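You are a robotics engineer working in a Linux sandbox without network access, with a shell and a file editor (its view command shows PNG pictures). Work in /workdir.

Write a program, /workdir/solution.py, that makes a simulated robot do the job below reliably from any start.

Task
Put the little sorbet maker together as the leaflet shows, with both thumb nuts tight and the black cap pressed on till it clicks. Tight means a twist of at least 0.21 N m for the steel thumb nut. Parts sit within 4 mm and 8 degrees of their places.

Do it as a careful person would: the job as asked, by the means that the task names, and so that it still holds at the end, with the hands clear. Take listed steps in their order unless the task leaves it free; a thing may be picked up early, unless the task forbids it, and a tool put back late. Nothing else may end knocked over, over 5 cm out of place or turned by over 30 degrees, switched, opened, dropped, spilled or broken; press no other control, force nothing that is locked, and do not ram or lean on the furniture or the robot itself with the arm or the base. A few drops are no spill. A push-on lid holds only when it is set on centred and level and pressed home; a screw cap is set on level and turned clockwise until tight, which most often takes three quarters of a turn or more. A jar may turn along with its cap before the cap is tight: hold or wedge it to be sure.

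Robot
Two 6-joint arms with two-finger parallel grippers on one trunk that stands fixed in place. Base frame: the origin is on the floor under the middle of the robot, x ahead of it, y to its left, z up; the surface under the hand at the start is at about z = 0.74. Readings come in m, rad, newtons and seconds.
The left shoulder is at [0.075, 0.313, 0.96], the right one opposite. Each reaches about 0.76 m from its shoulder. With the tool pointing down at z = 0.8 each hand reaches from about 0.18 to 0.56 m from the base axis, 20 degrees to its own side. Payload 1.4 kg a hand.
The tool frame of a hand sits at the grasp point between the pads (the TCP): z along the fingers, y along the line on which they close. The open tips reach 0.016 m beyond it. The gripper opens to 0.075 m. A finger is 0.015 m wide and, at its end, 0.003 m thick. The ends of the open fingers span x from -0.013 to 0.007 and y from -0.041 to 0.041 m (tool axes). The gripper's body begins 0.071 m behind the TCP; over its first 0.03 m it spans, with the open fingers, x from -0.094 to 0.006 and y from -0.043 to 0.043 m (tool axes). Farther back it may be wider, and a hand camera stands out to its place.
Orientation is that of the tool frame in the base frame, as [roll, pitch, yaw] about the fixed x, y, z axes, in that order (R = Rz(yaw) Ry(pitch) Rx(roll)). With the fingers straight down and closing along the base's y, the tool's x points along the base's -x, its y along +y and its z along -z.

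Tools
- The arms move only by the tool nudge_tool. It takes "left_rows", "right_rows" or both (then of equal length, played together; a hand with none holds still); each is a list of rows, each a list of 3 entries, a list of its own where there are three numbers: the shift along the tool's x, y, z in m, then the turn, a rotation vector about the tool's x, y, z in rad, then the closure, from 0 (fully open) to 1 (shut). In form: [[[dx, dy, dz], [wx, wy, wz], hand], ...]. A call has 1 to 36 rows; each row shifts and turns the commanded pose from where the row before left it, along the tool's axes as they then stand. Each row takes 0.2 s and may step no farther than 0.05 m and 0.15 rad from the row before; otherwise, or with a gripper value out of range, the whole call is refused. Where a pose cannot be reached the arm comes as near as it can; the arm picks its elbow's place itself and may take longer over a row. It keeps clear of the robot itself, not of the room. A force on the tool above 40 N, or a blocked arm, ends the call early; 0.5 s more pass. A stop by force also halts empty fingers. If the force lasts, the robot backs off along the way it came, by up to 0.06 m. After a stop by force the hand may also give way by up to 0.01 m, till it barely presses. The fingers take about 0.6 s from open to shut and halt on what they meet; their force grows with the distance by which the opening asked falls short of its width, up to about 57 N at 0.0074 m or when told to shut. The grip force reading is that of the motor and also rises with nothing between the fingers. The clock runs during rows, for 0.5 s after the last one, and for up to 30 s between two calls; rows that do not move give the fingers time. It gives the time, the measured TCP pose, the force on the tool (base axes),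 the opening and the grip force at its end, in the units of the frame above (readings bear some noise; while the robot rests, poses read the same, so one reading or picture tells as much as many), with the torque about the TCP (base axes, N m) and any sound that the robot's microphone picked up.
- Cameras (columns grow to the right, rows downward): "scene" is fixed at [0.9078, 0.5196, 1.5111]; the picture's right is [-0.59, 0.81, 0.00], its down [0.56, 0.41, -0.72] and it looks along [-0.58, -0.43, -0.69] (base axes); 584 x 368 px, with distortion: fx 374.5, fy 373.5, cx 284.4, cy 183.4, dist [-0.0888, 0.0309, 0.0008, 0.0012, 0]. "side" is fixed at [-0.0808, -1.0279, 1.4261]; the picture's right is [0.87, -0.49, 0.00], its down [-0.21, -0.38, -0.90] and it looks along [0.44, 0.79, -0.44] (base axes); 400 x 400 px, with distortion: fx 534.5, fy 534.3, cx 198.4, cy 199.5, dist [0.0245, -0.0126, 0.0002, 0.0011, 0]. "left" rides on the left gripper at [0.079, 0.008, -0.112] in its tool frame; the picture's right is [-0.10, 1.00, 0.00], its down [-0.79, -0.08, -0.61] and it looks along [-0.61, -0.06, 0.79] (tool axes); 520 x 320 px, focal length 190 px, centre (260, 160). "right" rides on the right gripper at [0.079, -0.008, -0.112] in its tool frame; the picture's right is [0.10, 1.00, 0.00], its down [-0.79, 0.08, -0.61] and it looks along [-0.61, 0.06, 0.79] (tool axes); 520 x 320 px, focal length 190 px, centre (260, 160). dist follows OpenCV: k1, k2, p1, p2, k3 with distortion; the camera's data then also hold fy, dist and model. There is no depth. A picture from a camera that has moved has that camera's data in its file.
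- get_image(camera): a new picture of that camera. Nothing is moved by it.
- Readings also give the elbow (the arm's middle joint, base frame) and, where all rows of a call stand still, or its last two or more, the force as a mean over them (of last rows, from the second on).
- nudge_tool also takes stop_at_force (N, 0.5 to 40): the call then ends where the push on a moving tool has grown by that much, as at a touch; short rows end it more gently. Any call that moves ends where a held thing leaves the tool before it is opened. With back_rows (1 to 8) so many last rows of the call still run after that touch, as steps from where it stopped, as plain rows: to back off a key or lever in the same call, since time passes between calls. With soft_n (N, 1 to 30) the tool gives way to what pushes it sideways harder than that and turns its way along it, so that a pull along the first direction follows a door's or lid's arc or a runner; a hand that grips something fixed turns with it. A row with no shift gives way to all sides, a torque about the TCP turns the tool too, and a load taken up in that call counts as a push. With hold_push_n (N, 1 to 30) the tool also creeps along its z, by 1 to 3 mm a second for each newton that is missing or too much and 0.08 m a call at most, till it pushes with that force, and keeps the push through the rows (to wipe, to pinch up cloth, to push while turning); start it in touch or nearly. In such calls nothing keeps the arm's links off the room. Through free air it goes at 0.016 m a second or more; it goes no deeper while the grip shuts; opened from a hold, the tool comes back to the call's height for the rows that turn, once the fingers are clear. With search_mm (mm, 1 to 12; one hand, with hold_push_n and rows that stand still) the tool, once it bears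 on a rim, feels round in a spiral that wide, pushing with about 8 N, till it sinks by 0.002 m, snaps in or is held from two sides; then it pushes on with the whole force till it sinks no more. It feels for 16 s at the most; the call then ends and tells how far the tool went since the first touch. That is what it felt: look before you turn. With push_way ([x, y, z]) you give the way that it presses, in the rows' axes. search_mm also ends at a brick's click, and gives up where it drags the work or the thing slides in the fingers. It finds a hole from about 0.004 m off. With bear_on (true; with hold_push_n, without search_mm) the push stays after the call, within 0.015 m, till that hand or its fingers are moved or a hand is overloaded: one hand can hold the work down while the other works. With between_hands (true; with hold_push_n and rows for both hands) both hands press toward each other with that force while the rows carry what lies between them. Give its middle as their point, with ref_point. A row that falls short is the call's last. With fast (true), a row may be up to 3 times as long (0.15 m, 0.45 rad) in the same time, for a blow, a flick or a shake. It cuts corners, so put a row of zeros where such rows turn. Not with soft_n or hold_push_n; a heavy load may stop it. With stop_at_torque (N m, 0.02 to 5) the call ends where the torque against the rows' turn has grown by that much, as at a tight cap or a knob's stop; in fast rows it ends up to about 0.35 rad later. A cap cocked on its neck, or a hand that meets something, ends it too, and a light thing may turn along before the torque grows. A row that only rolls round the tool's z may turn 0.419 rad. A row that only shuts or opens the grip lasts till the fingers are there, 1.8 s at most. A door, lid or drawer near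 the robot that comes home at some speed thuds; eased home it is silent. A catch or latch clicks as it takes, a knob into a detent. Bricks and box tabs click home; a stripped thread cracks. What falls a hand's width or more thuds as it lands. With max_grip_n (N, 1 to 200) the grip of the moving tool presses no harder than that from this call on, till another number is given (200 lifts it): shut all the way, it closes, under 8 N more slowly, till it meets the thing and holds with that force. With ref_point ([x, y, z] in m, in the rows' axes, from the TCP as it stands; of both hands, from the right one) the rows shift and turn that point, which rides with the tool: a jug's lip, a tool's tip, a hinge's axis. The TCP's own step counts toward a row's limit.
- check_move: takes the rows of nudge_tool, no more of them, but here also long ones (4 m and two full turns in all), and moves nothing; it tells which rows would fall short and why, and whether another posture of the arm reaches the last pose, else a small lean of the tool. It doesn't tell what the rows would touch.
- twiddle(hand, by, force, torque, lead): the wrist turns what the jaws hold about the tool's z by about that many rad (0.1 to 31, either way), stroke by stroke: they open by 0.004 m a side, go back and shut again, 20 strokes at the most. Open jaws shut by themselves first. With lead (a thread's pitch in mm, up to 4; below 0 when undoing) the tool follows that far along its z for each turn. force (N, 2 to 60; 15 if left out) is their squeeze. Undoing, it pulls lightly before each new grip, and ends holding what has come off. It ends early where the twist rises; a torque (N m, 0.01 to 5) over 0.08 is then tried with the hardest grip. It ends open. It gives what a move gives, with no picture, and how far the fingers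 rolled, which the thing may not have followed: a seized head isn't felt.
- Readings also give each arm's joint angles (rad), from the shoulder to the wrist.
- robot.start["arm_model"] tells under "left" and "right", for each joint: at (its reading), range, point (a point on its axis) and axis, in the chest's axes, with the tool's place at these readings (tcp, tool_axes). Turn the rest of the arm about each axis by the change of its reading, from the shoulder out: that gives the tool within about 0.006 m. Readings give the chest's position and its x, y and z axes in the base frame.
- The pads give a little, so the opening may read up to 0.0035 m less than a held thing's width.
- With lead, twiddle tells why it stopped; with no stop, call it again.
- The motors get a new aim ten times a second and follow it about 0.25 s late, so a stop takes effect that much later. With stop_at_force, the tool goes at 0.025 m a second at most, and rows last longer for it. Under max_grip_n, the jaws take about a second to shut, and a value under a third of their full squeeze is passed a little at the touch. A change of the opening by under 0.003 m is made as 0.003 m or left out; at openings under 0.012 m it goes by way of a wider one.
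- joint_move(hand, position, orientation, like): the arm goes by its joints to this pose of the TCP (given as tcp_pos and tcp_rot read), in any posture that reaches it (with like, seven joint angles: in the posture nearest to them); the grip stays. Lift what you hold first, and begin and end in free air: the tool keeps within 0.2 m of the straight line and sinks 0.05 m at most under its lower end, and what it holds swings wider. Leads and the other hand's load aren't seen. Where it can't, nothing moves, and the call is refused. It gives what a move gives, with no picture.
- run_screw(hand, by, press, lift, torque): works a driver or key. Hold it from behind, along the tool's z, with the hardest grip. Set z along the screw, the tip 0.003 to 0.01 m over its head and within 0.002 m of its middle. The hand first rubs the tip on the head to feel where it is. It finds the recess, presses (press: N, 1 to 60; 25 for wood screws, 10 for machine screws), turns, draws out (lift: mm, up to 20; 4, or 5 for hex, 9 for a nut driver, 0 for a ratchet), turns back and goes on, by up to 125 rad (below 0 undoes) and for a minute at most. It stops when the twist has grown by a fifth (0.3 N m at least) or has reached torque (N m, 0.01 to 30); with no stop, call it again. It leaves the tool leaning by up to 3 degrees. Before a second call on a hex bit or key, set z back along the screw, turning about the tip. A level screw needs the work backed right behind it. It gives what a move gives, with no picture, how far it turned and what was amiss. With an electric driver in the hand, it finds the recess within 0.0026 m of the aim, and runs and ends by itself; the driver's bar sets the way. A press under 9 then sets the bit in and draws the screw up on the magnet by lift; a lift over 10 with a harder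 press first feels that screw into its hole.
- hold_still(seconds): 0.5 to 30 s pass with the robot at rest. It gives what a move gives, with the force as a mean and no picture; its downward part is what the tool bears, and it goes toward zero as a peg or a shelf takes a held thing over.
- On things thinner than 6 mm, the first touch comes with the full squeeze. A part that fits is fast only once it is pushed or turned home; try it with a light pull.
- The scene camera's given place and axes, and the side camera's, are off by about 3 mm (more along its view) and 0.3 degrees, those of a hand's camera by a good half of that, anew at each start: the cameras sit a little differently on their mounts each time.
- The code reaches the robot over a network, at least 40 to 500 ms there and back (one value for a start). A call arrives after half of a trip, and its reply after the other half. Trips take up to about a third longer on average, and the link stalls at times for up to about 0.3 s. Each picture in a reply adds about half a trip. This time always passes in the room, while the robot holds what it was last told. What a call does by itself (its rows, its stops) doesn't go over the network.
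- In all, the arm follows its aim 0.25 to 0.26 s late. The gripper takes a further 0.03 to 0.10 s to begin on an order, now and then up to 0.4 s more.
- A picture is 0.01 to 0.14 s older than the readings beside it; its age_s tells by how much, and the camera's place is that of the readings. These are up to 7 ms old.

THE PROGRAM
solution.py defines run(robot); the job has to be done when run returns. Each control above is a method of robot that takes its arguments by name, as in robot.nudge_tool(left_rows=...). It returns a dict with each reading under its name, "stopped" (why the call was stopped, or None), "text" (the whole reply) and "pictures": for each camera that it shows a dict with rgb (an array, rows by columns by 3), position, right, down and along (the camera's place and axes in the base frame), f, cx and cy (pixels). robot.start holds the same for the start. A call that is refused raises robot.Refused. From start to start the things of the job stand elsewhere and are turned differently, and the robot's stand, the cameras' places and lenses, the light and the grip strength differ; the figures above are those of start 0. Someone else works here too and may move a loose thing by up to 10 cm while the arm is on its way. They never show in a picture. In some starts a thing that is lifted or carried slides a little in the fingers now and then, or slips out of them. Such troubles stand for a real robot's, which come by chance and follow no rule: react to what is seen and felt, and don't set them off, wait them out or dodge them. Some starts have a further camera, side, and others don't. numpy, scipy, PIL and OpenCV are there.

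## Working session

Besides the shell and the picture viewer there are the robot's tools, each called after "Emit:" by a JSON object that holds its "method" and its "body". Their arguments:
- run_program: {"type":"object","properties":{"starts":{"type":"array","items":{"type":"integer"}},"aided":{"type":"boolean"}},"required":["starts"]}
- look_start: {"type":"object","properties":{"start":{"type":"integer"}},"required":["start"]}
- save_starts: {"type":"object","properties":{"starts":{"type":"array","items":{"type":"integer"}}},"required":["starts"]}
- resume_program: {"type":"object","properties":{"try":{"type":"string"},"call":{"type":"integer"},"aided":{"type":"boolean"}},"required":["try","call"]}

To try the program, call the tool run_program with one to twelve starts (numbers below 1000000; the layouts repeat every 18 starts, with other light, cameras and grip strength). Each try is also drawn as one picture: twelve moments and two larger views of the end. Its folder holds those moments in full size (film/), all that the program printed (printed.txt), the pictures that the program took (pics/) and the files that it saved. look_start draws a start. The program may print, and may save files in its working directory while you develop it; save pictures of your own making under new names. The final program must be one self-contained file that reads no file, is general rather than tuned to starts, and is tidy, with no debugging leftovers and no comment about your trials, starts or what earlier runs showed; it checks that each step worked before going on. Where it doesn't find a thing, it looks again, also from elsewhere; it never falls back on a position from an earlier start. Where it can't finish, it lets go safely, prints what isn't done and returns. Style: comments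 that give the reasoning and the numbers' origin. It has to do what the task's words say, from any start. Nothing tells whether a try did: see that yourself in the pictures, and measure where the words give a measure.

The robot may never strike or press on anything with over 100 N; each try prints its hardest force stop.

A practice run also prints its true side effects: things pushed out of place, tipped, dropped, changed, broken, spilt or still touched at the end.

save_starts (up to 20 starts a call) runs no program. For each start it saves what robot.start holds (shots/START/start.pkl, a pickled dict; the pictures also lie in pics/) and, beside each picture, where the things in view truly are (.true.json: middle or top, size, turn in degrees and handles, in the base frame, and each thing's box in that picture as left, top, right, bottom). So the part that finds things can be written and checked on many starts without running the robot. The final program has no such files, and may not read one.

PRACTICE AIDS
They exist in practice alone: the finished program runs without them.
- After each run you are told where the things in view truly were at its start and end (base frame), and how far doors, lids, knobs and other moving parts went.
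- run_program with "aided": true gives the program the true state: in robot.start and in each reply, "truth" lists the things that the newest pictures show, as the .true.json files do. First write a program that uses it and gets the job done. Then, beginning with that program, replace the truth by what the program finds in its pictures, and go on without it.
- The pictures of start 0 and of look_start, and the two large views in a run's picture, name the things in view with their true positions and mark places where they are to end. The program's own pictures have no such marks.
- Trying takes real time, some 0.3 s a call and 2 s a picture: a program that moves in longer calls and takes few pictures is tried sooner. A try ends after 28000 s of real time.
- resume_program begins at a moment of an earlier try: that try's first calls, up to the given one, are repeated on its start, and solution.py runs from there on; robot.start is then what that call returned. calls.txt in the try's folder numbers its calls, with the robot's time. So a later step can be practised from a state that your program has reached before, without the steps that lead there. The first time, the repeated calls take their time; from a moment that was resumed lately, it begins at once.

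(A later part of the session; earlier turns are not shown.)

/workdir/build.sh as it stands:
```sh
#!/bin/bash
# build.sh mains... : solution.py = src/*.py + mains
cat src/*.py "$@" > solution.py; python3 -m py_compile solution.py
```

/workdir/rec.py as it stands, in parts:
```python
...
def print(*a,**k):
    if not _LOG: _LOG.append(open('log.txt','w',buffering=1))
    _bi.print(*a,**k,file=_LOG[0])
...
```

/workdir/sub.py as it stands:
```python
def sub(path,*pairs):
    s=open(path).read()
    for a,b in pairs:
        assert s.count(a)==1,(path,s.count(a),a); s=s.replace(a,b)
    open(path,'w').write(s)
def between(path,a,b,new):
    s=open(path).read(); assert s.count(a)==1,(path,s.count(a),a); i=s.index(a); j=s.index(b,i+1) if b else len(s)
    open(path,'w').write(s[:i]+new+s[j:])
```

```bash
cd /workdir && sed -n 401,800p src/k_job.py; cat rec.py
```

```text
    def measure(self, views, body, expected, lean, guesses):
        """Fit a part together with the pail and its contents; returns the guess that fits clearly better, if any."""
        pail, others = self.part(PAIL), self.but(body, *self.assembled)
        views[1].spread = 2 * VIEW_SPREAD
        better = reconsider(views, body, guesses, self.assembled + others)
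        if better is not None:
            body.pose = expected = better
        views[1].spread = LOOSE_VIEW
        bodies = self.loosen(body, expected, [0.002] * 3 + [lean] * 3)
        old = [b.pose for b in bodies]  #dbg
        cameras = fit(views, bodies, others, trust=0.1)
        for b, o in zip(bodies, old): print('  measured', b.shape.name, fmt(difference(b.pose, o)), round(b.score, 2), round(b.seen), fmt(difference(inv(pail.pose) @ b.pose, np.eye(4))) if b is not pail else (fmt(b.position), fmt(tilt(b.pose)), fmt(views[1].rest)), 'SWITCHED' * (b is body and better is not None)) if b.seen > 10 else 0  #dbg
        record(views, bodies, others, cameras)  #dbg
        if pail.score < 0.38:
            pail.lost = True
            raise Trouble("the pail is not where it was")
        return better

    def measure_held(self, arm):
        """See how the part sits in the fingers, in which it may have slid."""
        views, body = self.watch(arm), arm.held
        tool = views[0].tool
        # A small part's lean hardly shows, so it is taken to change less.
        lean = 0.012 if body.shape in (NUT, CAP, LID) else 0.02
        # A long slide is followed up in several goes.
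        for _ in range(3):
            slid = self.measure(views, body, tool @ arm.first_grip, lean, tool @ slides(body.shape) @ arm.grip)
            arm.grip = inv(tool) @ body.pose
            if slid is not None:
                arm.first_grip = inv(tool) @ slid
            if body.score > 0.65:
                return
        if body.seen > 40 and misfit(body):
            # It has swung far round; a rough pose is enough to set it down by and take it anew.
            others, turns = self.but(body), spin(1, np.arange(-75, 76, 3) * DEG)
            shifts = grid(0.2 * body.shape.size * (EX + EZ), MM) @ tool[:3, :3].T
            swung = reconsider(views, body, search(views, body.shape, tool @ turns @ arm.grip, shifts, others)[0][None], others)
            arm.grip = arm.first_grip = arm.grip if swung is None else inv(tool) @ swung
            raise Trouble(f"the {body.shape.name} has slid too far in the fingers")

    def check_seat(self, fitting, body):
        """See that a part that was let go sits right."""
        step, views = fitting.step, self.watch(fitting.arm)
        if step.pinned:
            body.pose = make_pose(fitting.at(PAIL, step.height)[:3, 3], body.pose[:3, :3])
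        x, y, yaw = grid([step.play + MM] * 2 + [0.005 * (body.shape.folds > 0)], 0.5 * MM).T
        guesses = shift(np.c_[x, y, 0 * x]) @ fitting.at(PAIL, step.height) @ spin(2, yaw * (30 if step.keyed else 100))
        self.measure(views, body, body.pose, 0.04, guesses)
        body.lost = body.score < 0.35
        if body.lost or not self.adopt(body, step):
            body.lost = body.score < 0.5 or step.pinned
            raise Trouble(f"the {body.shape.name} does not sit right")

    def adopt(self, body, step):
        """Tells if a part is in its seat; if so, it is from now on fitted as riding on the pail."""
        rest = inv(self.part(PAIL).pose) @ body.pose
        miss = min((difference(rest, seat) for seat in step.seats), key=lambda miss: norm(miss[3:]))
        off, lean = norm(miss[:2]), norm(miss[3:] * [1, 1, step.keyed])
        print('  adopt?', fmt(miss)) if off < 0.03 else 0  #dbg
        # What is round a pin cannot be off it, however it seems to sit. Another part that has caught on
        # something is 7 mm high at the least; the crank sags by 4 degrees.
        if not (off < 0.008 and -0.011 < miss[2] < 0.0045 and lean < 25 * DEG if step.pinned
                else off < step.play + 0.003 and abs(miss[2]) < 0.0035 and lean < 7.5 * DEG):
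            return False
        position = step.seats[0, :3, 3] + np.r_[miss[:2], 0] * step.play / max(off, step.play)
        if body.shape is NUT and miss[2] < -0.003:      # it has been screwed on already
            position[2] = max(rest[2, 3], BRIDGE_TOP * MM)
        body.expected = make_pose(position, rest[:3, :3]) if body.shape is CRANK else upright(position, heading(rest))
        lean = 0.015 if body.shape is CRANK else 0.002
        body.base, body.spread = self.part(PAIL), [0.3 * MM + 0.25 * step.play] * 2 + [0.4 * MM, lean, lean, 0.02]
        body.pose, self.seated[step] = body.base.pose @ body.expected, body
        self.assembled.append(body)
        # What goes over the dasher's shaft pulls it to within a millimetre of its own middle.
        if body.shape in (LID, BRIDGE, CRANK):
            dasher = self.part(DASHER)
            dasher.expected = upright(np.r_[apply(body.expected, HUB * EZ)[:2], FLOOR[DASHER] * MM], heading(dasher.expected))
            dasher.spread = [0.7 * MM] * 2 + dasher.spread[2:]
        return True

    # ---- Fitting a part ----
    def enter(self, fitting, shape, height, play):
        """Bring the held part past one entry; tells if that worked."""
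        arm = fitting.arm
        if fitting.above(shape, height) > 0.025:
            arm.run(arm.straight(fitting.hand(shape, height + HOVER + 0.012)))
        if not play:
            if fitting.step.entries[0][:2] == (shape, height):
                self.arrive(arm, fitting.hand(shape, height + HOVER), 0.012 * EZ)
            return fitting.sink(shape, height) or fitting.feel_for(shape, height)
        for _ in range(2):
            self.arrive(arm, fitting.hand(shape, height + HOVER), 0.012 * EZ)
            self.measure_held(arm)
            fitting.trim(shape, height, 0.5 * play)
            went_in = fitting.dip(shape, height) or fitting.feel_for(shape, height)
            if fitting.on_pin() if fitting.step.pinned else went_in:
                return True
        return False

    def seat(self, fitting):
        """Bring the held part through all entries onto its seat; tells if that worked."""
        if not all(self.enter(fitting, *entry) for entry in fitting.step.entries):
            return False
        if fitting.lower() or fitting.step.pinned:
            return True
        # It may only seem to be high, having slid in the fingers; or it may need a wiggle.
        self.measure_held(fitting.arm)
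        if fitting.above(PAIL, fitting.step.height) > 0.0035:
            fitting.rub(PAIL, fitting.step.height)
        return fitting.lower()

    def place(self, move, step):
        """Carry the held part over its place, lower it into it, let go and check it."""
        arm, fitting = move.arm, Fitting(self, move, step)
        self.park(self.other(arm))
        self.approach(arm, arm.reach(fitting.hand(PAIL, step.top)), fitting.pail)
        self.go(arm, arm.reach(fitting.hand(PAIL, step.top)))
        arm.resync()
        for _ in range(2):
            self.bring_observer(fitting)
            self.measure_held(arm)
            if self.seat(fitting):
                return self.check_seat(fitting, self.release(arm, move.width + SLACK))
            self.lift(arm, fitting.hand(PAIL, step.top))
        raise Trouble(f"the {step.shape.name} does not go in")

    def screw(self, step):
        """Run a nut down its stud and tighten it."""
        nut = self.seated[step]
        move = plan_strokes(self.arms, self.full_room, nut, nut.base.pose @ shift(*nut.expected[:2, 3], BRIDGE_TOP * MM))
        if not move.arm:
            raise DeadEnd("neither hand can turn a nut")
        self.reach_for(move)
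        # After a trouble the count may rest on the nut's height in pictures, which is up to 3 turns off.
        arm, strokes = move.arm, Strokes(move, 3 if step in self.begun else 0.15)
        self.begun.add(step)
        strokes.run()
        arm.freeze()
        arm.play_rows(arm.rows([arm.goal] * 2) + arm.finger_rows(move.opening))
        arm.run(strokes.arc(move.sweep / 2, 0.14))
        arm.withdraw(hover_height(nut, arm.target) * EZ)
        if strokes.to_go > 2.5:
            nut.lost = True
            raise Trouble("a nut is tight before it is down")
        nut.expected[2, 3] = BRIDGE_TOP * MM

    def snapped(self):
        return any(word in sound for arm in self.arms for sound in arm.sounds for word in ("snap", "click"))

    def press(self, cap):
        """Push the cap down with shut fingers, harder and harder, till it snaps on."""
        move = plan_press(self.arms, self.full_room, cap)
        if not move.arm:
            raise DeadEnd("neither hand can press on the cap")
        self.reach_for(move)
        arm, force, stopped = move.arm, 0, None
        arm.run(arm.straight(shift(0, 0, -0.006) @ arm.target, 0.002))
        arm.freeze()
        arm.load, touch = np.r_[fingertip(arm.pose), 0], arm.pose
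        print('  touch', fmt(apply(arm.pose, arm.load[:3]) - apply(cap.pose, CAP.high * EZ)), round(move.force, 1))  #dbg
        # The force grows slowly to what the arm can keep up; a stiffer cap then gets one short shove.
        for forces in [*np.linspace(0, move.force, 33)[1:].reshape(8, 4), [HARDEST_PRESS]]:
            # The arm's flex shifts the readings by 0.45 mm a newton; more than that is a slip.
            if stopped or self.snapped() or norm(difference(arm.pose, touch)[:3]) > (6 + 0.5 * force) * MM:
                break
            stopped, force = arm.follow([arm.goal] * len(forces), np.outer(forces, -EZ)), forces[-1]
            print('  press', round(force), fmt(difference(arm.pose, touch)), fmt(arm.force, 1), (inverse(arm.side, arm.aim) - arm.q).round(3))  #dbg
        if not stopped:
            arm.run([arm.goal] * 6, np.outer(force * np.linspace(0.8, 0, 6), -EZ))
        arm.withdraw(LIFT * EZ)
        if not self.snapped():
            cap.lost = True
            raise Trouble("the cap has not clicked")

    def square_up(self):
        """Tells if the crank is still square to the bridge after the work on the cap; if not, turns it back."""
        pail, crank = self.part(PAIL), self.part(CRANK)
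        arm = min(self.arms, key=lambda arm: norm(arm.pose[:3, 3] - crank.position))
        self.park(self.other(arm))
        views = self.lookouts(arm, apply(crank.pose, CRANK.middle), self.room(arm), 40)
        for view in best_views(views, crank, self.but(crank), 1):
            self.travel(arm, view.q)
        views = [self.look(arm)]
        self.sighted(views, pail)

        def turned(angle):
            return shift(crank.position) @ spin(2, angle) @ shift(-crank.position) @ crank.pose

        crank.pose, _ = search(views, CRANK, turned(np.arange(-30, 31, 1.5) * DEG), grid([0.002, 0.002, 0], MM), self.but(crank))
        self.sighted(views, crank)
        crank.expected, off = inv(pail.pose) @ crank.pose, wrap(heading(crank.pose) - heading(pail.pose), 90 * DEG)
        print('  crank off', round(off / DEG, 1))  #dbg
        # At 4 degrees the crank's middle is half of the allowed 4 mm off.
        if abs(off) < 4 * DEG:
            return True
        knob = [pinch for pinch in holds(CRANK) if pinch[0] == 22 * MM]
        move = plan_move(self.arms, self.full_room, crank, knob, LIFT, turned(np.array([-off])), LIFT, 0.0)
        if not move.arm:
            raise DeadEnd("neither hand can turn the crank square")
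        self.reach_for(move)
        arm = move.arm
        arm.play_rows(arm.finger_rows(0), max_grip_n=10)
        arm.run(arm.within_reach(turned(np.linspace(0, -off, 6)) @ move.hand, arm.play))
        arm.freeze()
        arm.play_rows(arm.rows([arm.goal]) + arm.finger_rows(move.opening))
        arm.withdraw(hover_height(crank, arm.target) * EZ)
        return False

    # ---- Choosing what to do next ----
    def lift_for(self, body, step):
        """How far a part has to be lifted; one that has caught in the pail must go back past all entries."""
        x, y, z = apply(inv(self.part(PAIL).pose), body.position)
        return max(LIFT, step.top - z) if np.hypot(x, y) < 0.075 or z > 0.1 else LIFT

    def move_to(self, body, step, goals, leeway, rise=LIFT):
        return plan_move(self.arms, self.full_room, body, holds(body.shape), self.lift_for(body, step), goals, rise, leeway)

    def spots(self, body, lean, count):
        return itertools.islice(free_spots(body.shape, lean, self.part(BENCH), self.but(body)), count)

    def stops(self, body, last):
        """Lists of poses in which to set a part down on its way: standing, or still lying but turned."""
        if last:
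            yield from self.spots(body, standing(body.shape), 14)
        if tilt(body.pose) > 10 * DEG:
            # The hand can stand a part up if that tips its top away from the shoulder.
            for poses in self.spots(body, body.pose, 14):
                shoulder = min(SHOULDER.values(), key=lambda shoulder: norm(shoulder - poses[0, :3, 3]))
                toward = unit(poses[:, :2, 2]) @ unit((shoulder - poses[0, :3, 3])[:2]) > np.cos(20 * DEG)
                if toward.any():
                    yield poses[toward]

    def tip_over(self, body, step):
        """A move that tips a part so far that it falls on its next side; failing that, one to a handier spot."""
        # Over the table the hand can tip by 90 degrees at most; a nut falls from 63 degrees on, the others sooner.
        leans = body.pose @ spin(0, np.array([80, 72, 0] if step.pinned else [50, -50, 35, -35, 0]) * DEG)
        moves = (self.move_to(body, step, poses, 3 * MM) for lean in leans for poses in self.spots(body, lean, 4))
        return next((move for move in moves if move.arm), Move())

    def first_move(self, body, step, detours, leeway=0.0):
        """The first move of the best way to the seat with so many stops on the table."""
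        if overturned(body):
            return self.tip_over(body, step) if detours == 2 else Move()
        if not detours:
            return self.move_to(body, step, self.part(PAIL).pose @ step.seats, leeway, step.top - step.height)
        best, start, turns = Move(), body.pose, symmetries(body.shape)
        for poses in self.stops(body, last=detours == 1):
            while len(poses) and (move := self.move_to(body, step, poses, leeway)).arm:
                body.pose = move.goal
                cost, body.pose = move.cost + self.first_move(body, step, detours - 1).cost, start
                if cost < best.cost:
                    best = dataclasses.replace(move, cost=cost)
                # Next, the headings that differ from this one by 30 degrees or more.
                poses = poses[(poses[:, :3, 0] @ (move.goal @ turns)[:, :3, 0].T).max(1) < np.cos(20 * DEG)]
            if best.arm:
                break
        return best

    def move_held(self, arm, goals, rise):
        """The best move to one of the goals with the hold that the arm has."""
        opening, hand = arm.opening + SLACK, inv(arm.grip)
        costs = setting_costs(self.full_room(arm, opening, [arm.held]), hand[None], goals, rise)[0]
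        return Move(costs.min(), arm, arm.held, arm.opening, opening, hand, goals[costs.argmin()]) if costs.min() < np.inf else Move()

    def move_aside(self, arm):
        """A move that puts the held part on the table: standing, or else as it lay before, or else as it hangs."""
        leans = standing(arm.held.shape), self.taken, arm.pose @ arm.grip
        moves = (self.move_held(arm, poses, LIFT) for lean in leans for poses in self.spots(arm.held, lean, 30))
        return next((move for move in moves if move.arm), Move())

    def find_lost(self, step):
        """Look for the lost things that are in the way or are needed now; returns the parts at hand for the step."""
        if step in self.seated and self.seated[step].lost:
            body = self.seated.pop(step)
            self.assembled.remove(body)
            body.base = None
        bodies = [body for body in self.things if body.shape is step.shape and body not in self.assembled]
        for body in self.things:
            if body.lost and (body.shape in TALL or body in bodies and step not in self.seated):
                self.locate(body)
        return bodies

    def advance(self, step, keep_hold):
        """Make one move toward the end of a step; tells if that is reached."""
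        bodies = self.find_lost(step)
        for arm in self.arms:
            if arm.held:
                onward = self.move_held(arm, self.part(PAIL).pose @ step.seats, step.top - step.height)
                aside = Move() if keep_hold and onward.arm else self.move_aside(arm)
                if not (aside.arm or onward.arm):
                    raise DeadEnd(f"there is no room to set the {step.shape.name} down")
                self.set_down(aside) if aside.arm else self.place(onward, step)
                return False
        if step in self.seated or any(self.adopt(body, step) for body in bodies):
            if step.shape is NUT:
                self.screw(step)
            if step.shape is CAP and not self.snapped():
                self.press(self.seated[step])
            return step.shape is not CAP or self.square_up()
        # The part goes straight to its seat if it can, else by way of the table; a tight squeeze comes last.
        for leeway, detours in itertools.product((0, 3 * MM), range(3)):
            move = min((self.first_move(body, step, detours, leeway) for body in bodies), key=lambda move: move.cost)
            if move.arm:
                break
        else:
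            raise DeadEnd(f"no way was found to take the {step.shape.name}")
        self.take(move, step)
        self.set_down(move) if detours else self.place(move, step)
        return False

    def back_off(self):
        """After a trouble: open empty fingers, and raise the hands straight up out of the work."""
        for arm in self.arms:
            if arm.held and arm.opening < EMPTY:
                arm.held.pose = arm.pose @ arm.grip
                arm.held.lost, arm.held, arm.load = True, None, NO_LOAD
            arm.freeze()
            if not arm.held and arm.closure > 0.9:
                arm.play_rows(arm.rows([arm.goal]) + arm.finger_rows(arm.opening + SLACK))
            room = self.room(arm)
            lowest = apply(arm.pose, room.hand[:, :3])[:, 2].min()
            path = arm.solve(line(arm.target, shift(0, 0, max(self.ceiling() + 0.01 - lowest, 0)) @ arm.target), arm.play)
            arm.follow(list(itertools.takewhile(lambda q: joint_room(q) > 0.02 and room.gap(q)[0] > -0.01, path)))

    def do(self, step):
        """Work at a step till it is done; after a trouble, go on from how things then are."""
        keep_hold, reason = False, f"the {step.shape.name} cannot be held right"
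        for arm in self.arms:
            arm.sounds.clear()
        for _ in range(14):
            try:
                if self.advance(step, keep_hold):
                    return
            except Trouble as trouble:
                print("Trouble:", trouble, 't', max(a.reply['t'] for a in self.arms))  #dbg
                # If only the pail has moved, the hold on the part is as good as before.
                reason, keep_hold = trouble, self.part(PAIL).lost
                self.back_off()
        raise DeadEnd(reason)

    def finish(self):
        """Leave the work with the hands empty and clear of it."""
        for arm in sorted(self.arms, key=lambda arm: arm.held is None):
            with contextlib.suppress(Trouble, self.robot.Refused):
                if arm.held and (move := self.move_aside(arm)).arm:
                    self.set_down(move)
            with contextlib.suppress(Trouble, self.robot.Refused):
                self.park(arm)


def run(robot):
    robot = Recorder(robot)  #dbg
    job, undone = Job(robot), list(STEPS)
    try:
        job.survey()
        checkpoint(job, 'survey')  #dbg
        while undone:
            job.do(undone[0])
            checkpoint(job, f'{8 - len(undone)}{undone[0].shape.name}')  #dbg
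            undone.pop(0)
    except (Trouble, DeadEnd, robot.Refused) as reason:
        print(f"Stopped, as {reason}. Not done: {'; '.join(step.text for step in undone)}.")
    except Exception: print(_tb.format_exc())  #dbg
    if job.things:
        job.finish()
    final(job)  #dbg


import pickle as _pk, time as _tm, traceback as _tb, os as _os, builtins as _bi
_LOG=[]; _SHOTS=[]
def print(*a,**k):
    if not _LOG: _LOG.append(open('log.txt','w',buffering=1))
    _bi.print(*a,**k,file=_LOG[0])
_PARTS={'little sorbet pail':'pail','little cream can':'can','little dasher':'dasher','can lid':'lid','iron bridge':'bridge','little crank':'crank','steel thumb nut':'nut','shaft cap':'cap'}
class Recorder:
    def __init__(s, robot): s._r=robot; s.start=robot.start; s.Refused=robot.Refused; s.n=0; s.known=set(); s.f=open('log.pks','wb'); _pk.dump(robot.start,s.f)
    def __getattr__(s, name):
        def call(**kw):
            try: r=getattr(s._r,name)(**kw)
            except s.Refused as e: print('REFUSED',name,e); raise
            s.n+=1; _pk.dump((name,kw,r),s.f); s.f.flush()
            if name=='get_image':
                for t in r.get('truth',[]):
                    key=(t['name'],tuple(t['centre']),t['yaw'],t['tilt'])
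                    if t['name'] in _PARTS and key not in s.known:
                        s.known.add(key); print('      T',s.n,_PARTS[t['name']],t['centre'],t['yaw'],t['tilt'],t['foot_top_z'])
            return r
        return call
_SH={s.name:s for s in (BENCH,PAIL,CAN,DASHER,LID,BRIDGE,NUT,CRANK,CAP,UNSEEN.shape)}
_CL={c.__name__:c for c in (Arm,Body,View,Move,Shape,Job,Fitting,Strokes)}
class _P(_pk.Pickler):
    def persistent_id(s,o):
        if isinstance(o,Recorder): return ('robot',)
        if isinstance(o,Shape) and _SH.get(o.name) is o: return ('shape',o.name)
        if isinstance(o,Step): return ('step',STEPS.index(o))
        if isinstance(o,type) and _CL.get(o.__name__) is o: return ('class',o.__name__)
def _load(path,robot=None):
    class U(_pk.Unpickler):
        def persistent_load(s,p): return robot if p[0]=='robot' else _SH[p[1]] if p[0]=='shape' else STEPS[p[1]] if p[0]=='step' else _CL[p[1]]
    return U(open(path,'rb')).load()
def _light(v):
    v=copy.copy(v); v.field=v.tints=v.colour=None; return v
def record(views,bodies,others,cameras=None):
    if not _SHOTS: _SHOTS.append(open('shots.pks','wb')); _SHOTS.append(0)
    views=[_light(v) for v in views[-4:]]
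    for v in views:
        v.arm=copy.copy(v.arm); v.arm.reply=v.arm.held=None; v.rgb=cv2.imencode('.png',v.rgb)[1]; v.clear=cv2.imencode('.png',v.clear)[1]
    _P(_SHOTS[0]).dump((views,bodies,others,cameras)); _SHOTS[0].flush(); _SHOTS[1]+=1
    _LOG[0].write('[%d]'%(_SHOTS[1]-1))
def checkpoint(job,tag,*more):
    job.calls=job.robot.n; job.more=more; keep=job.last_view; job.last_view={a:_light(v) for a,v in keep.items()}
    _P(open(f'state_{tag}.pkl','wb')).dump(job); job.last_view=keep
    print('== checkpoint',tag,'call',job.robot.n,'t',max(a.reply['t'] for a in job.arms),'real %.0f'%(_tm.time()-_T0))
def restore(robot,path):
    job=_load(path,robot); robot.n=job.calls
    return job
def final(job):
    import resource
    for c in ('scene','side'):
        try: job.robot.get_image(camera=c)
        except Exception: pass
    s='== end t %s calls %d real %.0f cpu %.0f rss %d'%(max(a.reply['t'] for a in job.arms),job.robot.n,_tm.time()-_T0,_tm.process_time(),resource.getrusage(resource.RUSAGE_SELF).ru_maxrss/1024)
    print(s); _bi.print(s)
    for l in open('log.txt'):
        if 'Trouble' in l or 'Stopped' in l or 'Error' in l: _bi.print(l.strip()[:150])
_T0=_tm.time()
```

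```bash
cd /workdir && grep -l Traceback runs/*/log.txt 2>/dev/null; grep -h -A12 Traceback runs/*/log.txt 2>/dev/null | grep -E '^[A-Za-z_.]*(Error|error|Exception)' | sort | uniq -c; echo ---; grep -h REFUSED runs/02[4-9]*/log.txt runs/03*/log.txt | cut -c1-140 | sort | uniq -c | sort -rn | head; echo ---; grep -h "Trouble:" runs/027*/log.txt runs/036*/log.txt runs/039*/log.txt | sed 's/ t [0-9.]*$//; s/^\(\[[0-9]*\]\)*//' | sort | uniq -c | sort -rn; df -h /workdir | tail -1; du -sh runs
```

```text
runs/019_start19/log.txt
runs/019_start25/log.txt
runs/034_start120/log.txt
---
      1 REFUSED nudge_tool row 1 steps farther than a row can; nothing moved
---
     11 Trouble: the pail is not where it was
      8 Trouble: the left arm was stopped in row 4 (left hand): the arm was blocked (hand on something outside); the commanded pose is now the measured one
      2 Trouble: the left arm was stopped in row 7 (left hand): the held thing left the tool; the commanded pose is now the measured one
      2 Trouble: the left arm was out of reach
      2 Trouble: the crank is not where it was
      2 Trouble: the crank does not sit right
      1 Trouble: the right arm was stopped in row 7 (right hand): the held thing left the tool; the commanded pose is now the measured one
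      1 Trouble: the right arm was stopped in row 6 (right hand): the held thing left the tool; the commanded pose is now the measured one
      1 Trouble: the right arm did not get where it was sent (stopped in row 6 (right hand): the held thing left the tool; the commanded pose is now the measured one)
      1 Trouble: the right arm did not get where it was sent (stopped in row 1 (right hand): the held thing left the tool; the commanded pose is now the measured one)
      1 Trouble: the nut is not where it was
      1 Trouble: the lid is not where it was
      1 Trouble: the left arm cannot reach where it has to go
      1 Trouble: the crank does not go in
/dev/vda        252G   14G   68G  18% /
13G	runs
```

```bash
cd /workdir && cat tmp/y7.py | head -30; timeout 500 python3 tmp/y7.py 2>&1 | tail -40; ls runs/039_start131 | head -30; head -5 runs/039_start131/calls.txt | cut -c1-300
```

```text
import glob,re
n=0
for f in sorted(glob.glob('runs/01[89]_start*/log.txt')+glob.glob('runs/02[2347]_start*/log.txt')+glob.glob('runs/03[69]_start*/log.txt')+glob.glob('runs/04?_start*/log.txt')):
    L=[re.sub(r'^\[\d+\]','',l) for l in open(f,errors='ignore')]; n+=1; out=[]; part=None; takes=0
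    for i,l in enumerate(L):
        m=re.match(r'(\w+) (left|right) ',l)
        if m: part=m[1]
        if l.startswith('  closed'): takes+=1
        if l.startswith('Trouble') and ('left the tool' in l or 'emptied' in l):
            loc=[x for x in L[i:i+30] if x.startswith('  locate')]
            out.append(part+(':'+loc[0].split('[')[1].split(',')[2].strip() if loc else ''))
    if out: print(f[5:-8],takes,out)
print(n)
019_start19 8 ['bridge:-32.6', 'nut']
022_start37 9 ['nut', 'nut', 'nut']
022_start43 11 ['nut:1.9', 'nut']
022_start45 6 ['nut:-159.7']
022_start48 8 ['nut']
022_start50 9 ['nut', 'nut', 'nut', 'nut']
023_start65 9 ['bridge:-182.5']
023_start69 7 ['lid:-38.9']
036_start137 9 ['nut:-31.2']
039_start131 12 ['lid:-191.8', 'lid:-35.1', 'nut:-36.6', 'crank:-36.8']
039_start132 10 ['nut:-33.1']
61
calls.txt
film
film.png
log.pks
log.txt
pics
printed.txt
shots.pks
solution.py
state_0can.pkl
state_1dasher.pkl
state_2lid.pkl
state_3bridge.pkl
state_4nut.pkl
state_5nut.pkl
state_6crank.pkl
state_7cap.pkl
state_survey.pkl
1 3.5 s nudge_tool
2 4.5 s joint_move
3 8.6 s nudge_tool
4 9.7 s joint_move
5 12.7 s nudge_tool
```

```bash
cd /workdir && grep -l REFUSED runs/*/log.txt; grep -h -A14 Traceback runs/034_start120/log.txt | tail -8 | cut -c1-200; grep -c "arm was blocked" runs/027*/log.txt runs/036*/log.txt runs/039*/log.txt | grep -v ':0'; grep -c "pail is not where" runs/027*/log.txt runs/036*/log.txt runs/039*/log.txt | grep -v ':0'; grep -h "== end" runs/039*/log.txt
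```

```text
runs/034_start120/log.txt
  File "solution.py", line 2692, in call
    try: r=getattr(s._r,name)(**kw)
           ~~~~~~~~~~~~~~~~~~^^^^^^
    return self._answer()
           ~~~~~~~~~~~~^^
runs/027_start120/log.txt:14
runs/027_start123/log.txt:2
runs/036_start137/log.txt:12
== end t 1460.6 calls 546 real 3120 cpu 141 rss 377
== end t 1352.7 calls 504 real 3230 cpu 199 rss 385
== end t 1671.5 calls 611 real 3444 cpu 144 rss 388
== end t 1435.5 calls 533 real 3062 cpu 128 rss 380
== end t 1227.0 calls 484 real 2782 cpu 110 rss 386
== end t 1220.8 calls 477 real 2876 cpu 118 rss 378
== end t 1443.4 calls 496 real 3322 cpu 124 rss 382
== end t 1153.3 calls 453 real 2711 cpu 117 rss 376
```

```bash
cd /workdir && grep -h -B4 -A14 REFUSED runs/034_start120/log.txt | cut -c1-220 | head -30; diff <(sed -n '/^def run/,$p' runs/034_start120/solution.py | sed -n '/^_T0/,$p') /dev/null | head -60 | cut -c1-200
```

```text
[15]  sighted cap [-0.2, 1.7, 0.0, -0.1, -0.1, 0.0] 0.66 54
[16]   arrive [-0.5, 0.1, -1.7, 1.7, 3.0, -4.6] [-0.1, -2.6, 10.8, -5.7, -2.3, 4.1] [0.5, -1.6, -0.8, -0.8, -1.4, 1.0]
  at pick [-0.2, -1.5, 2.2] [-0.8, 1.2, 1.4, -3.3, 3.2, 2.4]
  press base [-4.4, 3.5, -13.5, 27.4, 33.9, -2.0] [-2.7, 2.2, 23.8] [-0.001  0.167  0.099  0.203 -0.05  -0.001] 1455.0 None None
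REFUSED nudge_tool row 1 steps farther than a row can; nothing moved
Traceback (most recent call last):
  File "solution.py", line 2760, in run
    try: shove(job.seated[STEPS[7]],*args)
         ~~~~~^^^^^^^^^^^^^^^^^^^^^^^^^^^^
  File "solution.py", line 2755, in shove
    arm.read(robot.nudge_tool(**{arm.side+'_rows':rows},fast=fast)); show('shove')
             ~~~~~~~~~~~~~~~~^^^^^^^^^^^^^^^^^^^^^^^^^^^^^^^^^^^^^
  File "solution.py", line 2692, in call
    try: r=getattr(s._r,name)(**kw)
           ~~~~~~~~~~~~~~~~~~^^^^^^
1,25d0
< _T0=_tm.time()
< def run(robot):
<     robot=Recorder(robot); job=self=restore(robot,'/workdir/runs/027_start120/state_6crank.pkl')
<     job.square_up=lambda: True
<     def shove(cap,base,top,fast,back):
<         move = plan_press(self.arms, self.full_room, cap); print('AIM',base,top,fast,back)
<         self.reach_for(move); arm=move.arm
<         arm.run(arm.straight(shift(0, 0, -0.006) @ arm.target, 0.002))
<         arm.freeze()
<         arm.load, touch = np.r_[fingertip(arm.pose), 0], arm.pose
<         def show(tag): print('  press',tag, fmt(difference(arm.pose, touch)), fmt(arm.force, 1), (inverse(arm.side, arm.aim) - arm.q).round(3), arm.reply['t'], str(arm.reply['stopped'])[:150], arm.r
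<         arm.run([arm.goal]*16,np.outer(np.linspace(0,base,17)[1:],-EZ)); show('base')
<         def row(f):
<             aim=arm.command(arm.goal,-f*EZ); step = difference(inv(arm.aim) @ aim, np.eye(4)); arm.aim=aim
<             return [step[:3].tolist(), step[3:].tolist(), 1.0]
<         rows=[row(top)]+([row(top)] if back>1 else [])+([row(base)] if back else [])
<         arm.read(robot.nudge_tool(**{arm.side+'_rows':rows},fast=fast)); show('shove')
<         arm.relax(); arm.withdraw(LIFT * EZ)
<     try:
<         job.do(STEPS[7])
<         for args in eval(open('/workdir/tmp/aims.txt').read()):
<             try: shove(job.seated[STEPS[7]],*args)
<             except Trouble as e: print('Trouble',e); job.back_off()
<     except Exception: print(_tb.format_exc())
<     job.finish()
```

```bash
cd /workdir && python3 - <<'E'
from sub import sub
sub('src/k_job.py',("""    except (Trouble, DeadEnd, robot.Refused) as reason:
        print(f"Stopped, as {reason}. Not done: {'; '.join(step.text for step in undone)}.")
    except Exception: print(_tb.format_exc())  #dbg
""","""    except Exception as reason:     # whatever ends the work, the hands are to be left empty and clear
        print(_tb.format_exc())  #dbg
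        print(f"Stopped: {reason}. Not done: {'; '.join(step.text for step in undone)}.")
"""))
E
./build.sh rec.py && tail -5 src/k_job.py
```

```text
        print(_tb.format_exc())  #dbg
        print(f"Stopped: {reason}. Not done: {'; '.join(step.text for step in undone)}.")
    if job.things:
        job.finish()
    final(job)  #dbg
```

Emit:
{"method": "run_program", "body": {"starts": [140,142,144,145,146,147,148,149]}}

```text
start 140: the simulator could not run this start; take another

start 142: the program ran to its end; ended at 1530 s after 542 calls; force stops 0; side effects: none; picture: runs/040_start142/film.png
truly, at the start (base frame, m): little sorbet pail middle [0.418, -0.176, 0.838], turned -83.0 degrees; little cream can middle [0.407, -0.384, 0.807], turned 172.0 degrees; little dasher middle [0.273, -0.444, 0.838], turned 137.0 degrees; can lid middle [0.254, -0.159, 0.753], turned -170.0 degrees; iron bridge middle [0.474, 0.122, 0.766], turned -92.0 degrees; little crank middle [0.271, -0.026, 0.769], turned -48.0 degrees; steel thumb nut middle [0.354, 0.055, 0.757], turned -145.0 degrees; steel thumb nut middle [0.259, 0.134, 0.749], turned 142.0 degrees; shaft cap middle [0.294, 0.215, 0.754], turned -35.0 degrees; brass column middle [0.318, 0.345, 0.79], turned -90.0 degrees; roof knob middle [0.318, 0.39, 0.763], turned -90.0 degrees; sorbet maker leaflet middle [0.629, 0.067, 0.873], turned -90.0 degrees; feeder flower middle [0.318, 0.43, 0.763], turned -90.0 degrees; feeder roof middle [0.438, 0.383, 0.757], turned -90.0 degrees; jalousie leaflet middle [0.631, -0.357, 0.873], turned 90.0 degrees
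truly, at the end (base frame, m): little sorbet pail middle [0.418, -0.175, 0.838], turned -84.0 degrees; little cream can middle [0.419, -0.176, 0.821], turned -151.0 degrees; can lid middle [0.419, -0.176, 0.895], turned 18.0 degrees; iron bridge middle [0.419, -0.176, 0.917], turned -83.0 degrees; little crank middle [0.386, -0.179, 0.954], turned -175.0 degrees; steel thumb nut middle [0.407, -0.078, 0.932], turned -171.0 degrees; steel thumb nut middle [0.429, -0.273, 0.932], turned 39.0 degrees; shaft cap middle [0.42, -0.176, 0.953], turned 165.0 degrees; feeder flower middle [0.318, 0.52, 0.763], turned -90.0 degrees; feeder flower middle [0.318, 0.565, 0.763], turned -90.0 degrees; feeder flower middle [0.318, 0.475, 0.763], turned -90.0 degrees; feeder flower middle [0.318, 0.43, 0.763], turned -90.0 degrees; roof knob middle [0.318, 0.39, 0.763], turned -90.0 degrees; brass column middle [0.318, 0.345, 0.79], turned -90.0 degrees; feeder cover middle [0.445, 0.55, 0.75], turned -90.0 degrees; feeder roof middle [0.438, 0.383, 0.757], turned -90.0 degrees
== end t 1529.7 calls 542 real 3267 cpu 214 rss 378
Trouble: the right arm did not get where it was sent (stopped in row 5 (right hand): the held thing left the tool; the commanded pose is now the measu

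start 144: the program ran to its end; ended at 1303 s after 457 calls; force stops 0; side effects: none; picture: runs/040_start144/film.png
truly, at the start (base frame, m): little sorbet pail middle [0.402, -0.027, 0.838], turned 167.0 degrees; little cream can middle [0.459, -0.22, 0.807], turned -76.0 degrees; little dasher middle [0.48, -0.342, 0.838], turned 96.0 degrees; can lid middle [0.323, -0.235, 0.753], turned 81.0 degrees; iron bridge middle [0.517, 0.274, 0.766], turned -90.0 degrees; little crank middle [0.394, 0.426, 0.769], turned -178.0 degrees; steel thumb nut middle [0.443, 0.323, 0.757], turned 94.0 degrees; steel thumb nut middle [0.345, 0.334, 0.752], turned -86.0 degrees; shaft cap middle [0.309, 0.197, 0.75], turned 62.0 degrees; brass column middle [0.368, 0.495, 0.79], turned -90.0 degrees; roof knob middle [0.368, 0.54, 0.763], turned -90.0 degrees; feeder flower middle [0.368, 0.58, 0.763], turned -90.0 degrees; feeder flower middle [0.368, 0.625, 0.763], turned -90.0 degrees; feeder flower middle [0.368, 0.67, 0.763], turned -90.0 degrees; feeder flower middle [0.368, 0.715, 0.763], turned -90.0 degrees; feeder roof middle [0.488, 0.533, 0.757], turned -90.0 degrees
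truly, at the end (base frame, m): little sorbet pail middle [0.401, -0.028, 0.838], turned 167.0 degrees; little cream can middle [0.402, -0.027, 0.821], turned -19.0 degrees; can lid middle [0.402, -0.028, 0.895], turned 84.0 degrees; iron bridge middle [0.402, -0.028, 0.917], turned -13.0 degrees; little crank middle [0.411, 0.004, 0.954], turned 75.0 degrees; steel thumb nut middle [0.306, -0.005, 0.932], turned 132.0 degrees; steel thumb nut middle [0.497, -0.05, 0.932], turned -19.0 degrees; shaft cap middle [0.402, -0.029, 0.952], turned 50.0 degrees; brass column middle [0.368, 0.495, 0.79], turned -90.0 degrees; feeder flower middle [0.368, 0.58, 0.763], turned -90.0 degrees; roof knob middle [0.368, 0.54, 0.763], turned -90.0 degrees; feeder flower middle [0.368, 0.625, 0.763], turned -90.0 degrees; feeder flower middle [0.368, 0.67, 0.763], turned -90.0 degrees; feeder flower middle [0.368, 0.715, 0.763], turned -90.0 degrees; feeder roof middle [0.488, 0.533, 0.757], turned -90.0 degrees; feeder cover middle [0.495, 0.7, 0.75], turned -90.0 degrees
== end t 1301.5 calls 457 real 3035 cpu 160 rss 380

start 145: the program ran to its end; ended at 1481 s after 540 calls; force stops 0; side effects: none; picture: runs/040_start145/film.png
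truly, at the start (base frame, m): little sorbet pail middle [0.484, -0.027, 0.838], turned -6.0 degrees; little cream can middle [0.568, -0.229, 0.807], turned -98.0 degrees; little dasher middle [0.448, -0.298, 0.838], turned -99.0 degrees; can lid middle [0.436, -0.186, 0.753], turned -89.0 degrees; iron bridge middle [0.565, 0.277, 0.766], turned -90.0 degrees; little crank middle [0.374, 0.142, 0.769], turned -40.0 degrees; steel thumb nut middle [0.353, 0.234, 0.749], turned 141.0 degrees; steel thumb nut middle [0.473, 0.279, 0.757], turned -106.0 degrees; shaft cap middle [0.476, 0.205, 0.758], turned -140.0 degrees; brass column middle [0.418, 0.495, 0.79], turned -90.0 degrees; roof knob middle [0.418, 0.54, 0.763], turned -90.0 degrees; feeder flower middle [0.418, 0.58, 0.763], turned -90.0 degrees; feeder flower middle [0.418, 0.625, 0.763], turned -90.0 degrees; feeder flower middle [0.418, 0.67, 0.763], turned -90.0 degrees; feeder flower middle [0.418, 0.715, 0.763], turned -90.0 degrees; feeder roof middle [0.538, 0.533, 0.757], turned -90.0 degrees
truly, at the end (base frame, m): little sorbet pail middle [0.483, -0.028, 0.838], turned -6.0 degrees; little cream can middle [0.483, -0.026, 0.821], turned -31.0 degrees; can lid middle [0.484, -0.027, 0.895], turned -96.0 degrees; iron bridge middle [0.484, -0.027, 0.917], turned -6.0 degrees; little crank middle [0.481, -0.06, 0.954], turned -94.0 degrees; steel thumb nut middle [0.385, -0.018, 0.932], turned -113.0 degrees; steel thumb nut middle [0.58, -0.038, 0.932], turned -173.0 degrees; shaft cap middle [0.483, -0.026, 0.952], turned -26.0 degrees; brass column middle [0.418, 0.495, 0.79], turned -90.0 degrees; feeder flower middle [0.418, 0.58, 0.763], turned -90.0 degrees; roof knob middle [0.418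, 0.54, 0.763], turned -90.0 degrees; feeder flower middle [0.418, 0.625, 0.763], turned -90.0 degrees; feeder roof middle [0.538, 0.533, 0.757], turned -90.0 degrees
== end t 1479.8 calls 540 real 3765 cpu 150 rss 386

start 146: the program ran to its end; ended at 1665 s after 612 calls; force stops 0; side effects: none; picture: runs/040_start146/film.png
truly, at the start (base frame, m): little sorbet pail middle [0.486, 0.09, 0.838], turned 164.0 degrees; little cream can middle [0.502, -0.145, 0.807], turned 38.0 degrees; little dasher middle [0.466, -0.273, 0.838], turned -9.0 degrees; can lid middle [0.36, -0.144, 0.753], turned -115.0 degrees; iron bridge middle [0.569, 0.331, 0.766], turned -94.0 degrees; little crank middle [0.349, 0.365, 0.769], turned -44.0 degrees; steel thumb nut middle [0.456, 0.276, 0.757], turned 142.0 degrees; steel thumb nut middle [0.51, 0.265, 0.757], turned -159.0 degrees; shaft cap middle [0.517, 0.366, 0.758], turned -71.0 degrees; jalousie leaflet middle [0.731, -0.157, 0.873], turned 90.0 degrees; brass column middle [0.418, 0.545, 0.79], turned -90.0 degrees; roof knob middle [0.418, 0.59, 0.763], turned -90.0 degrees; sorbet maker leaflet middle [0.729, 0.267, 0.873], turned -90.0 degrees
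truly, at the end (base frame, m): little sorbet pail middle [0.487, 0.09, 0.838], turned 164.0 degrees; little cream can middle [0.486, 0.09, 0.821], turned 39.0 degrees; can lid middle [0.485, 0.089, 0.895], turned 139.0 degrees; iron bridge middle [0.485, 0.09, 0.917], turned 164.0 degrees; little crank middle [0.478, 0.057, 0.954], turned -104.0 degrees; steel thumb nut middle [0.581, 0.063, 0.932], turned 168.0 degrees; steel thumb nut middle [0.392, 0.116, 0.932], turned -32.0 degrees; shaft cap middle [0.486, 0.09, 0.952], turned -79.0 degrees; brass column middle [0.418, 0.545, 0.79], turned -90.0 degrees; roof knob middle [0.418, 0.59, 0.763], turned -90.0 degrees; feeder flower middle [0.418, 0.63, 0.763], turned -90.0 degrees; feeder flower middle [0.418, 0.675, 0.763], turned -90.0 degrees; feeder flower middle [0.418, 0.72, 0.763], turned -90.0 degrees; feeder flower middle [0.418, 0.765, 0.763], turned -90.0 degrees; feeder roof middle [0.538, 0.583, 0.757], turned -90.0 degrees
== end t 1664.2 calls 612 real 3704 cpu 194 rss 380
Trouble: the left arm did not get where it was sent (stopped in row 4 (left hand): the held thing left the tool; the commanded pose is now the measure
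[104]Trouble: the cap is not where it was t 1393.7

start 147: the program ran to its end; ended at 1517 s after 537 calls; force stops 0; side effects: none; picture: runs/040_start147/film.png
truly, at the start (base frame, m): little sorbet pail middle [0.415, -0.084, 0.838], turned -92.0 degrees; little cream can middle [0.296, -0.386, 0.807], turned -157.0 degrees; little dasher middle [0.415, -0.418, 0.838], turned -10.0 degrees; can lid middle [0.258, -0.204, 0.753], turned -15.0 degrees; iron bridge middle [0.46, 0.173, 0.766], turned -86.0 degrees; little crank middle [0.241, 0.053, 0.752], turned 131.0 degrees; steel thumb nut middle [0.332, 0.349, 0.749], turned 42.0 degrees; steel thumb nut middle [0.369, 0.189, 0.757], turned -90.0 degrees; shaft cap middle [0.275, 0.002, 0.75], turned -12.0 degrees; brass column middle [0.318, 0.395, 0.79], turned -90.0 degrees; sorbet maker leaflet middle [0.629, 0.117, 0.873], turned -90.0 degrees; jalousie leaflet middle [0.631, -0.307, 0.873], turned 90.0 degrees; roof knob middle [0.318, 0.44, 0.763], turned -90.0 degrees
truly, at the end (base frame, m): little sorbet pail middle [0.415, -0.084, 0.838], turned -93.0 degrees; little cream can middle [0.415, -0.086, 0.821], turned -53.0 degrees; can lid middle [0.416, -0.085, 0.895], turned -168.0 degrees; iron bridge middle [0.416, -0.086, 0.917], turned -94.0 degrees; little crank middle [0.382, -0.083, 0.954], turned 175.0 degrees; steel thumb nut middle [0.41, -0.182, 0.932], turned -120.0 degrees; steel thumb nut middle [0.421, 0.013, 0.932], turned -120.0 degrees; shaft cap middle [0.416, -0.085, 0.953], turned -180.0 degrees; feeder flower middle [0.318, 0.525, 0.763], turned -90.0 degrees; feeder flower middle [0.318, 0.57, 0.763], turned -90.0 degrees; feeder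 flower middle [0.318, 0.48, 0.763], turned -90.0 degrees; feeder flower middle [0.318, 0.615, 0.763], turned -90.0 degrees; brass column middle [0.318, 0.395, 0.79], turned -90.0 degrees; roof knob middle [0.318, 0.44, 0.763], turned -90.0 degrees; feeder roof middle [0.438, 0.433, 0.757], turned -90.0 degrees; feeder cover middle [0.445, 0.6, 0.75], turned -90.0 degrees
== end t 1515.8 calls 537 real 3483 cpu 177 rss 377
Trouble: the left arm was stopped in row 6 (left hand): the held thing left the tool; the commanded pose is now the measured one t 495.6

start 148: the program ran to its end; ended at 1574 s after 538 calls; force stops 0; side effects: none; picture: runs/040_start148/film.png
truly, at the start (base frame, m): little sorbet pail middle [0.398, 0.059, 0.838], turned 106.0 degrees; little cream can middle [0.498, -0.168, 0.807], turned 70.0 degrees; little dasher middle [0.526, -0.321, 0.838], turned 83.0 degrees; can lid middle [0.371, -0.191, 0.753], turned 97.0 degrees; iron bridge middle [0.548, 0.273, 0.766], turned -89.0 degrees; little crank middle [0.469, 0.314, 0.777], turned 63.0 degrees; steel thumb nut middle [0.587, -0.007, 0.749], turned 71.0 degrees; steel thumb nut middle [0.599, 0.069, 0.749], turned -145.0 degrees; shaft cap middle [0.368, 0.218, 0.75], turned 6.0 degrees; brass column middle [0.418, 0.495, 0.79], turned -90.0 degrees
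truly, at the end (base frame, m): little sorbet pail middle [0.397, 0.06, 0.838], turned 106.0 degrees; little cream can middle [0.398, 0.061, 0.821], turned 101.0 degrees; can lid middle [0.398, 0.061, 0.895], turned -29.0 degrees; iron bridge middle [0.398, 0.061, 0.917], turned -74.0 degrees; little crank middle [0.431, 0.071, 0.954], turned 17.0 degrees; steel thumb nut middle [0.425, -0.035, 0.932], turned 49.0 degrees; steel thumb nut middle [0.37, 0.154, 0.932], turned -119.0 degrees; shaft cap middle [0.398, 0.061, 0.953], turned 142.0 degrees; brass column middle [0.418, 0.495, 0.79], turned -90.0 degrees; feeder flower middle [0.418, 0.58, 0.763], turned -90.0 degrees; roof knob middle [0.418, 0.54, 0.763], turned -90.0 degrees; feeder flower middle [0.418, 0.625, 0.763], turned -90.0 degrees; feeder flower middle [0.418, 0.67, 0.763], turned -90.0 degrees; feeder flower middle [0.418, 0.715, 0.763], turned -90.0 degrees; feeder roof middle [0.538, 0.533, 0.757], turned -90.0 degrees
== end t 1572.9 calls 538 real 3810 cpu 224 rss 384
Trouble: the dasher does not go in t 346.0

start 149: the program ran to its end; ended at 1339 s after 517 calls; force stops 0; side effects: none; picture: runs/040_start149/film.png
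truly, at the start (base frame, m): little sorbet pail middle [0.398, -0.053, 0.838], turned -87.0 degrees; little cream can middle [0.426, -0.233, 0.807], turned -91.0 degrees; little dasher middle [0.405, -0.379, 0.838], turned 13.0 degrees; can lid middle [0.281, -0.301, 0.753], turned -33.0 degrees; iron bridge middle [0.476, 0.227, 0.766], turned -90.0 degrees; little crank middle [0.281, 0.355, 0.769], turned 47.0 degrees; steel thumb nut middle [0.362, 0.172, 0.757], turned 132.0 degrees; steel thumb nut middle [0.262, 0.049, 0.749], turned -44.0 degrees; shaft cap middle [0.355, 0.29, 0.758], turned -61.0 degrees; sorbet maker leaflet middle [0.629, 0.167, 0.873], turned -90.0 degrees; brass column middle [0.318, 0.445, 0.79], turned -90.0 degrees; roof knob middle [0.318, 0.49, 0.763], turned -90.0 degrees
truly, at the end (base frame, m): little sorbet pail middle [0.398, -0.053, 0.838], turned -88.0 degrees; little cream can middle [0.398, -0.052, 0.821], turned -107.0 degrees; can lid middle [0.399, -0.053, 0.895], turned -166.0 degrees; iron bridge middle [0.399, -0.053, 0.917], turned -88.0 degrees; little crank middle [0.432, -0.05, 0.954], turned 4.0 degrees; steel thumb nut middle [0.402, -0.151, 0.932], turned 118.0 degrees; steel thumb nut middle [0.394, 0.045, 0.932], turned 127.0 degrees; shaft cap middle [0.398, -0.053, 0.952], turned -105.0 degrees; feeder flower middle [0.318, 0.53, 0.763], turned -90.0 degrees; feeder flower middle [0.318, 0.575, 0.763], turned -90.0 degrees; brass column middle [0.318, 0.445, 0.79], turned -90.0 degrees; feeder flower middle [0.318, 0.62, 0.763], turned -90.0 degrees; roof knob middle [0.318, 0.49, 0.763], turned -90.0 degrees; feeder flower middle [0.318, 0.665, 0.763], turned -90.0 degrees; feeder roof middle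 [0.438, 0.483, 0.757], turned -90.0 degrees; feeder cover middle [0.445, 0.65, 0.75], turned -90.0 degrees
== end t 1338.7 calls 517 real 3221 cpu 144 rss 380
```

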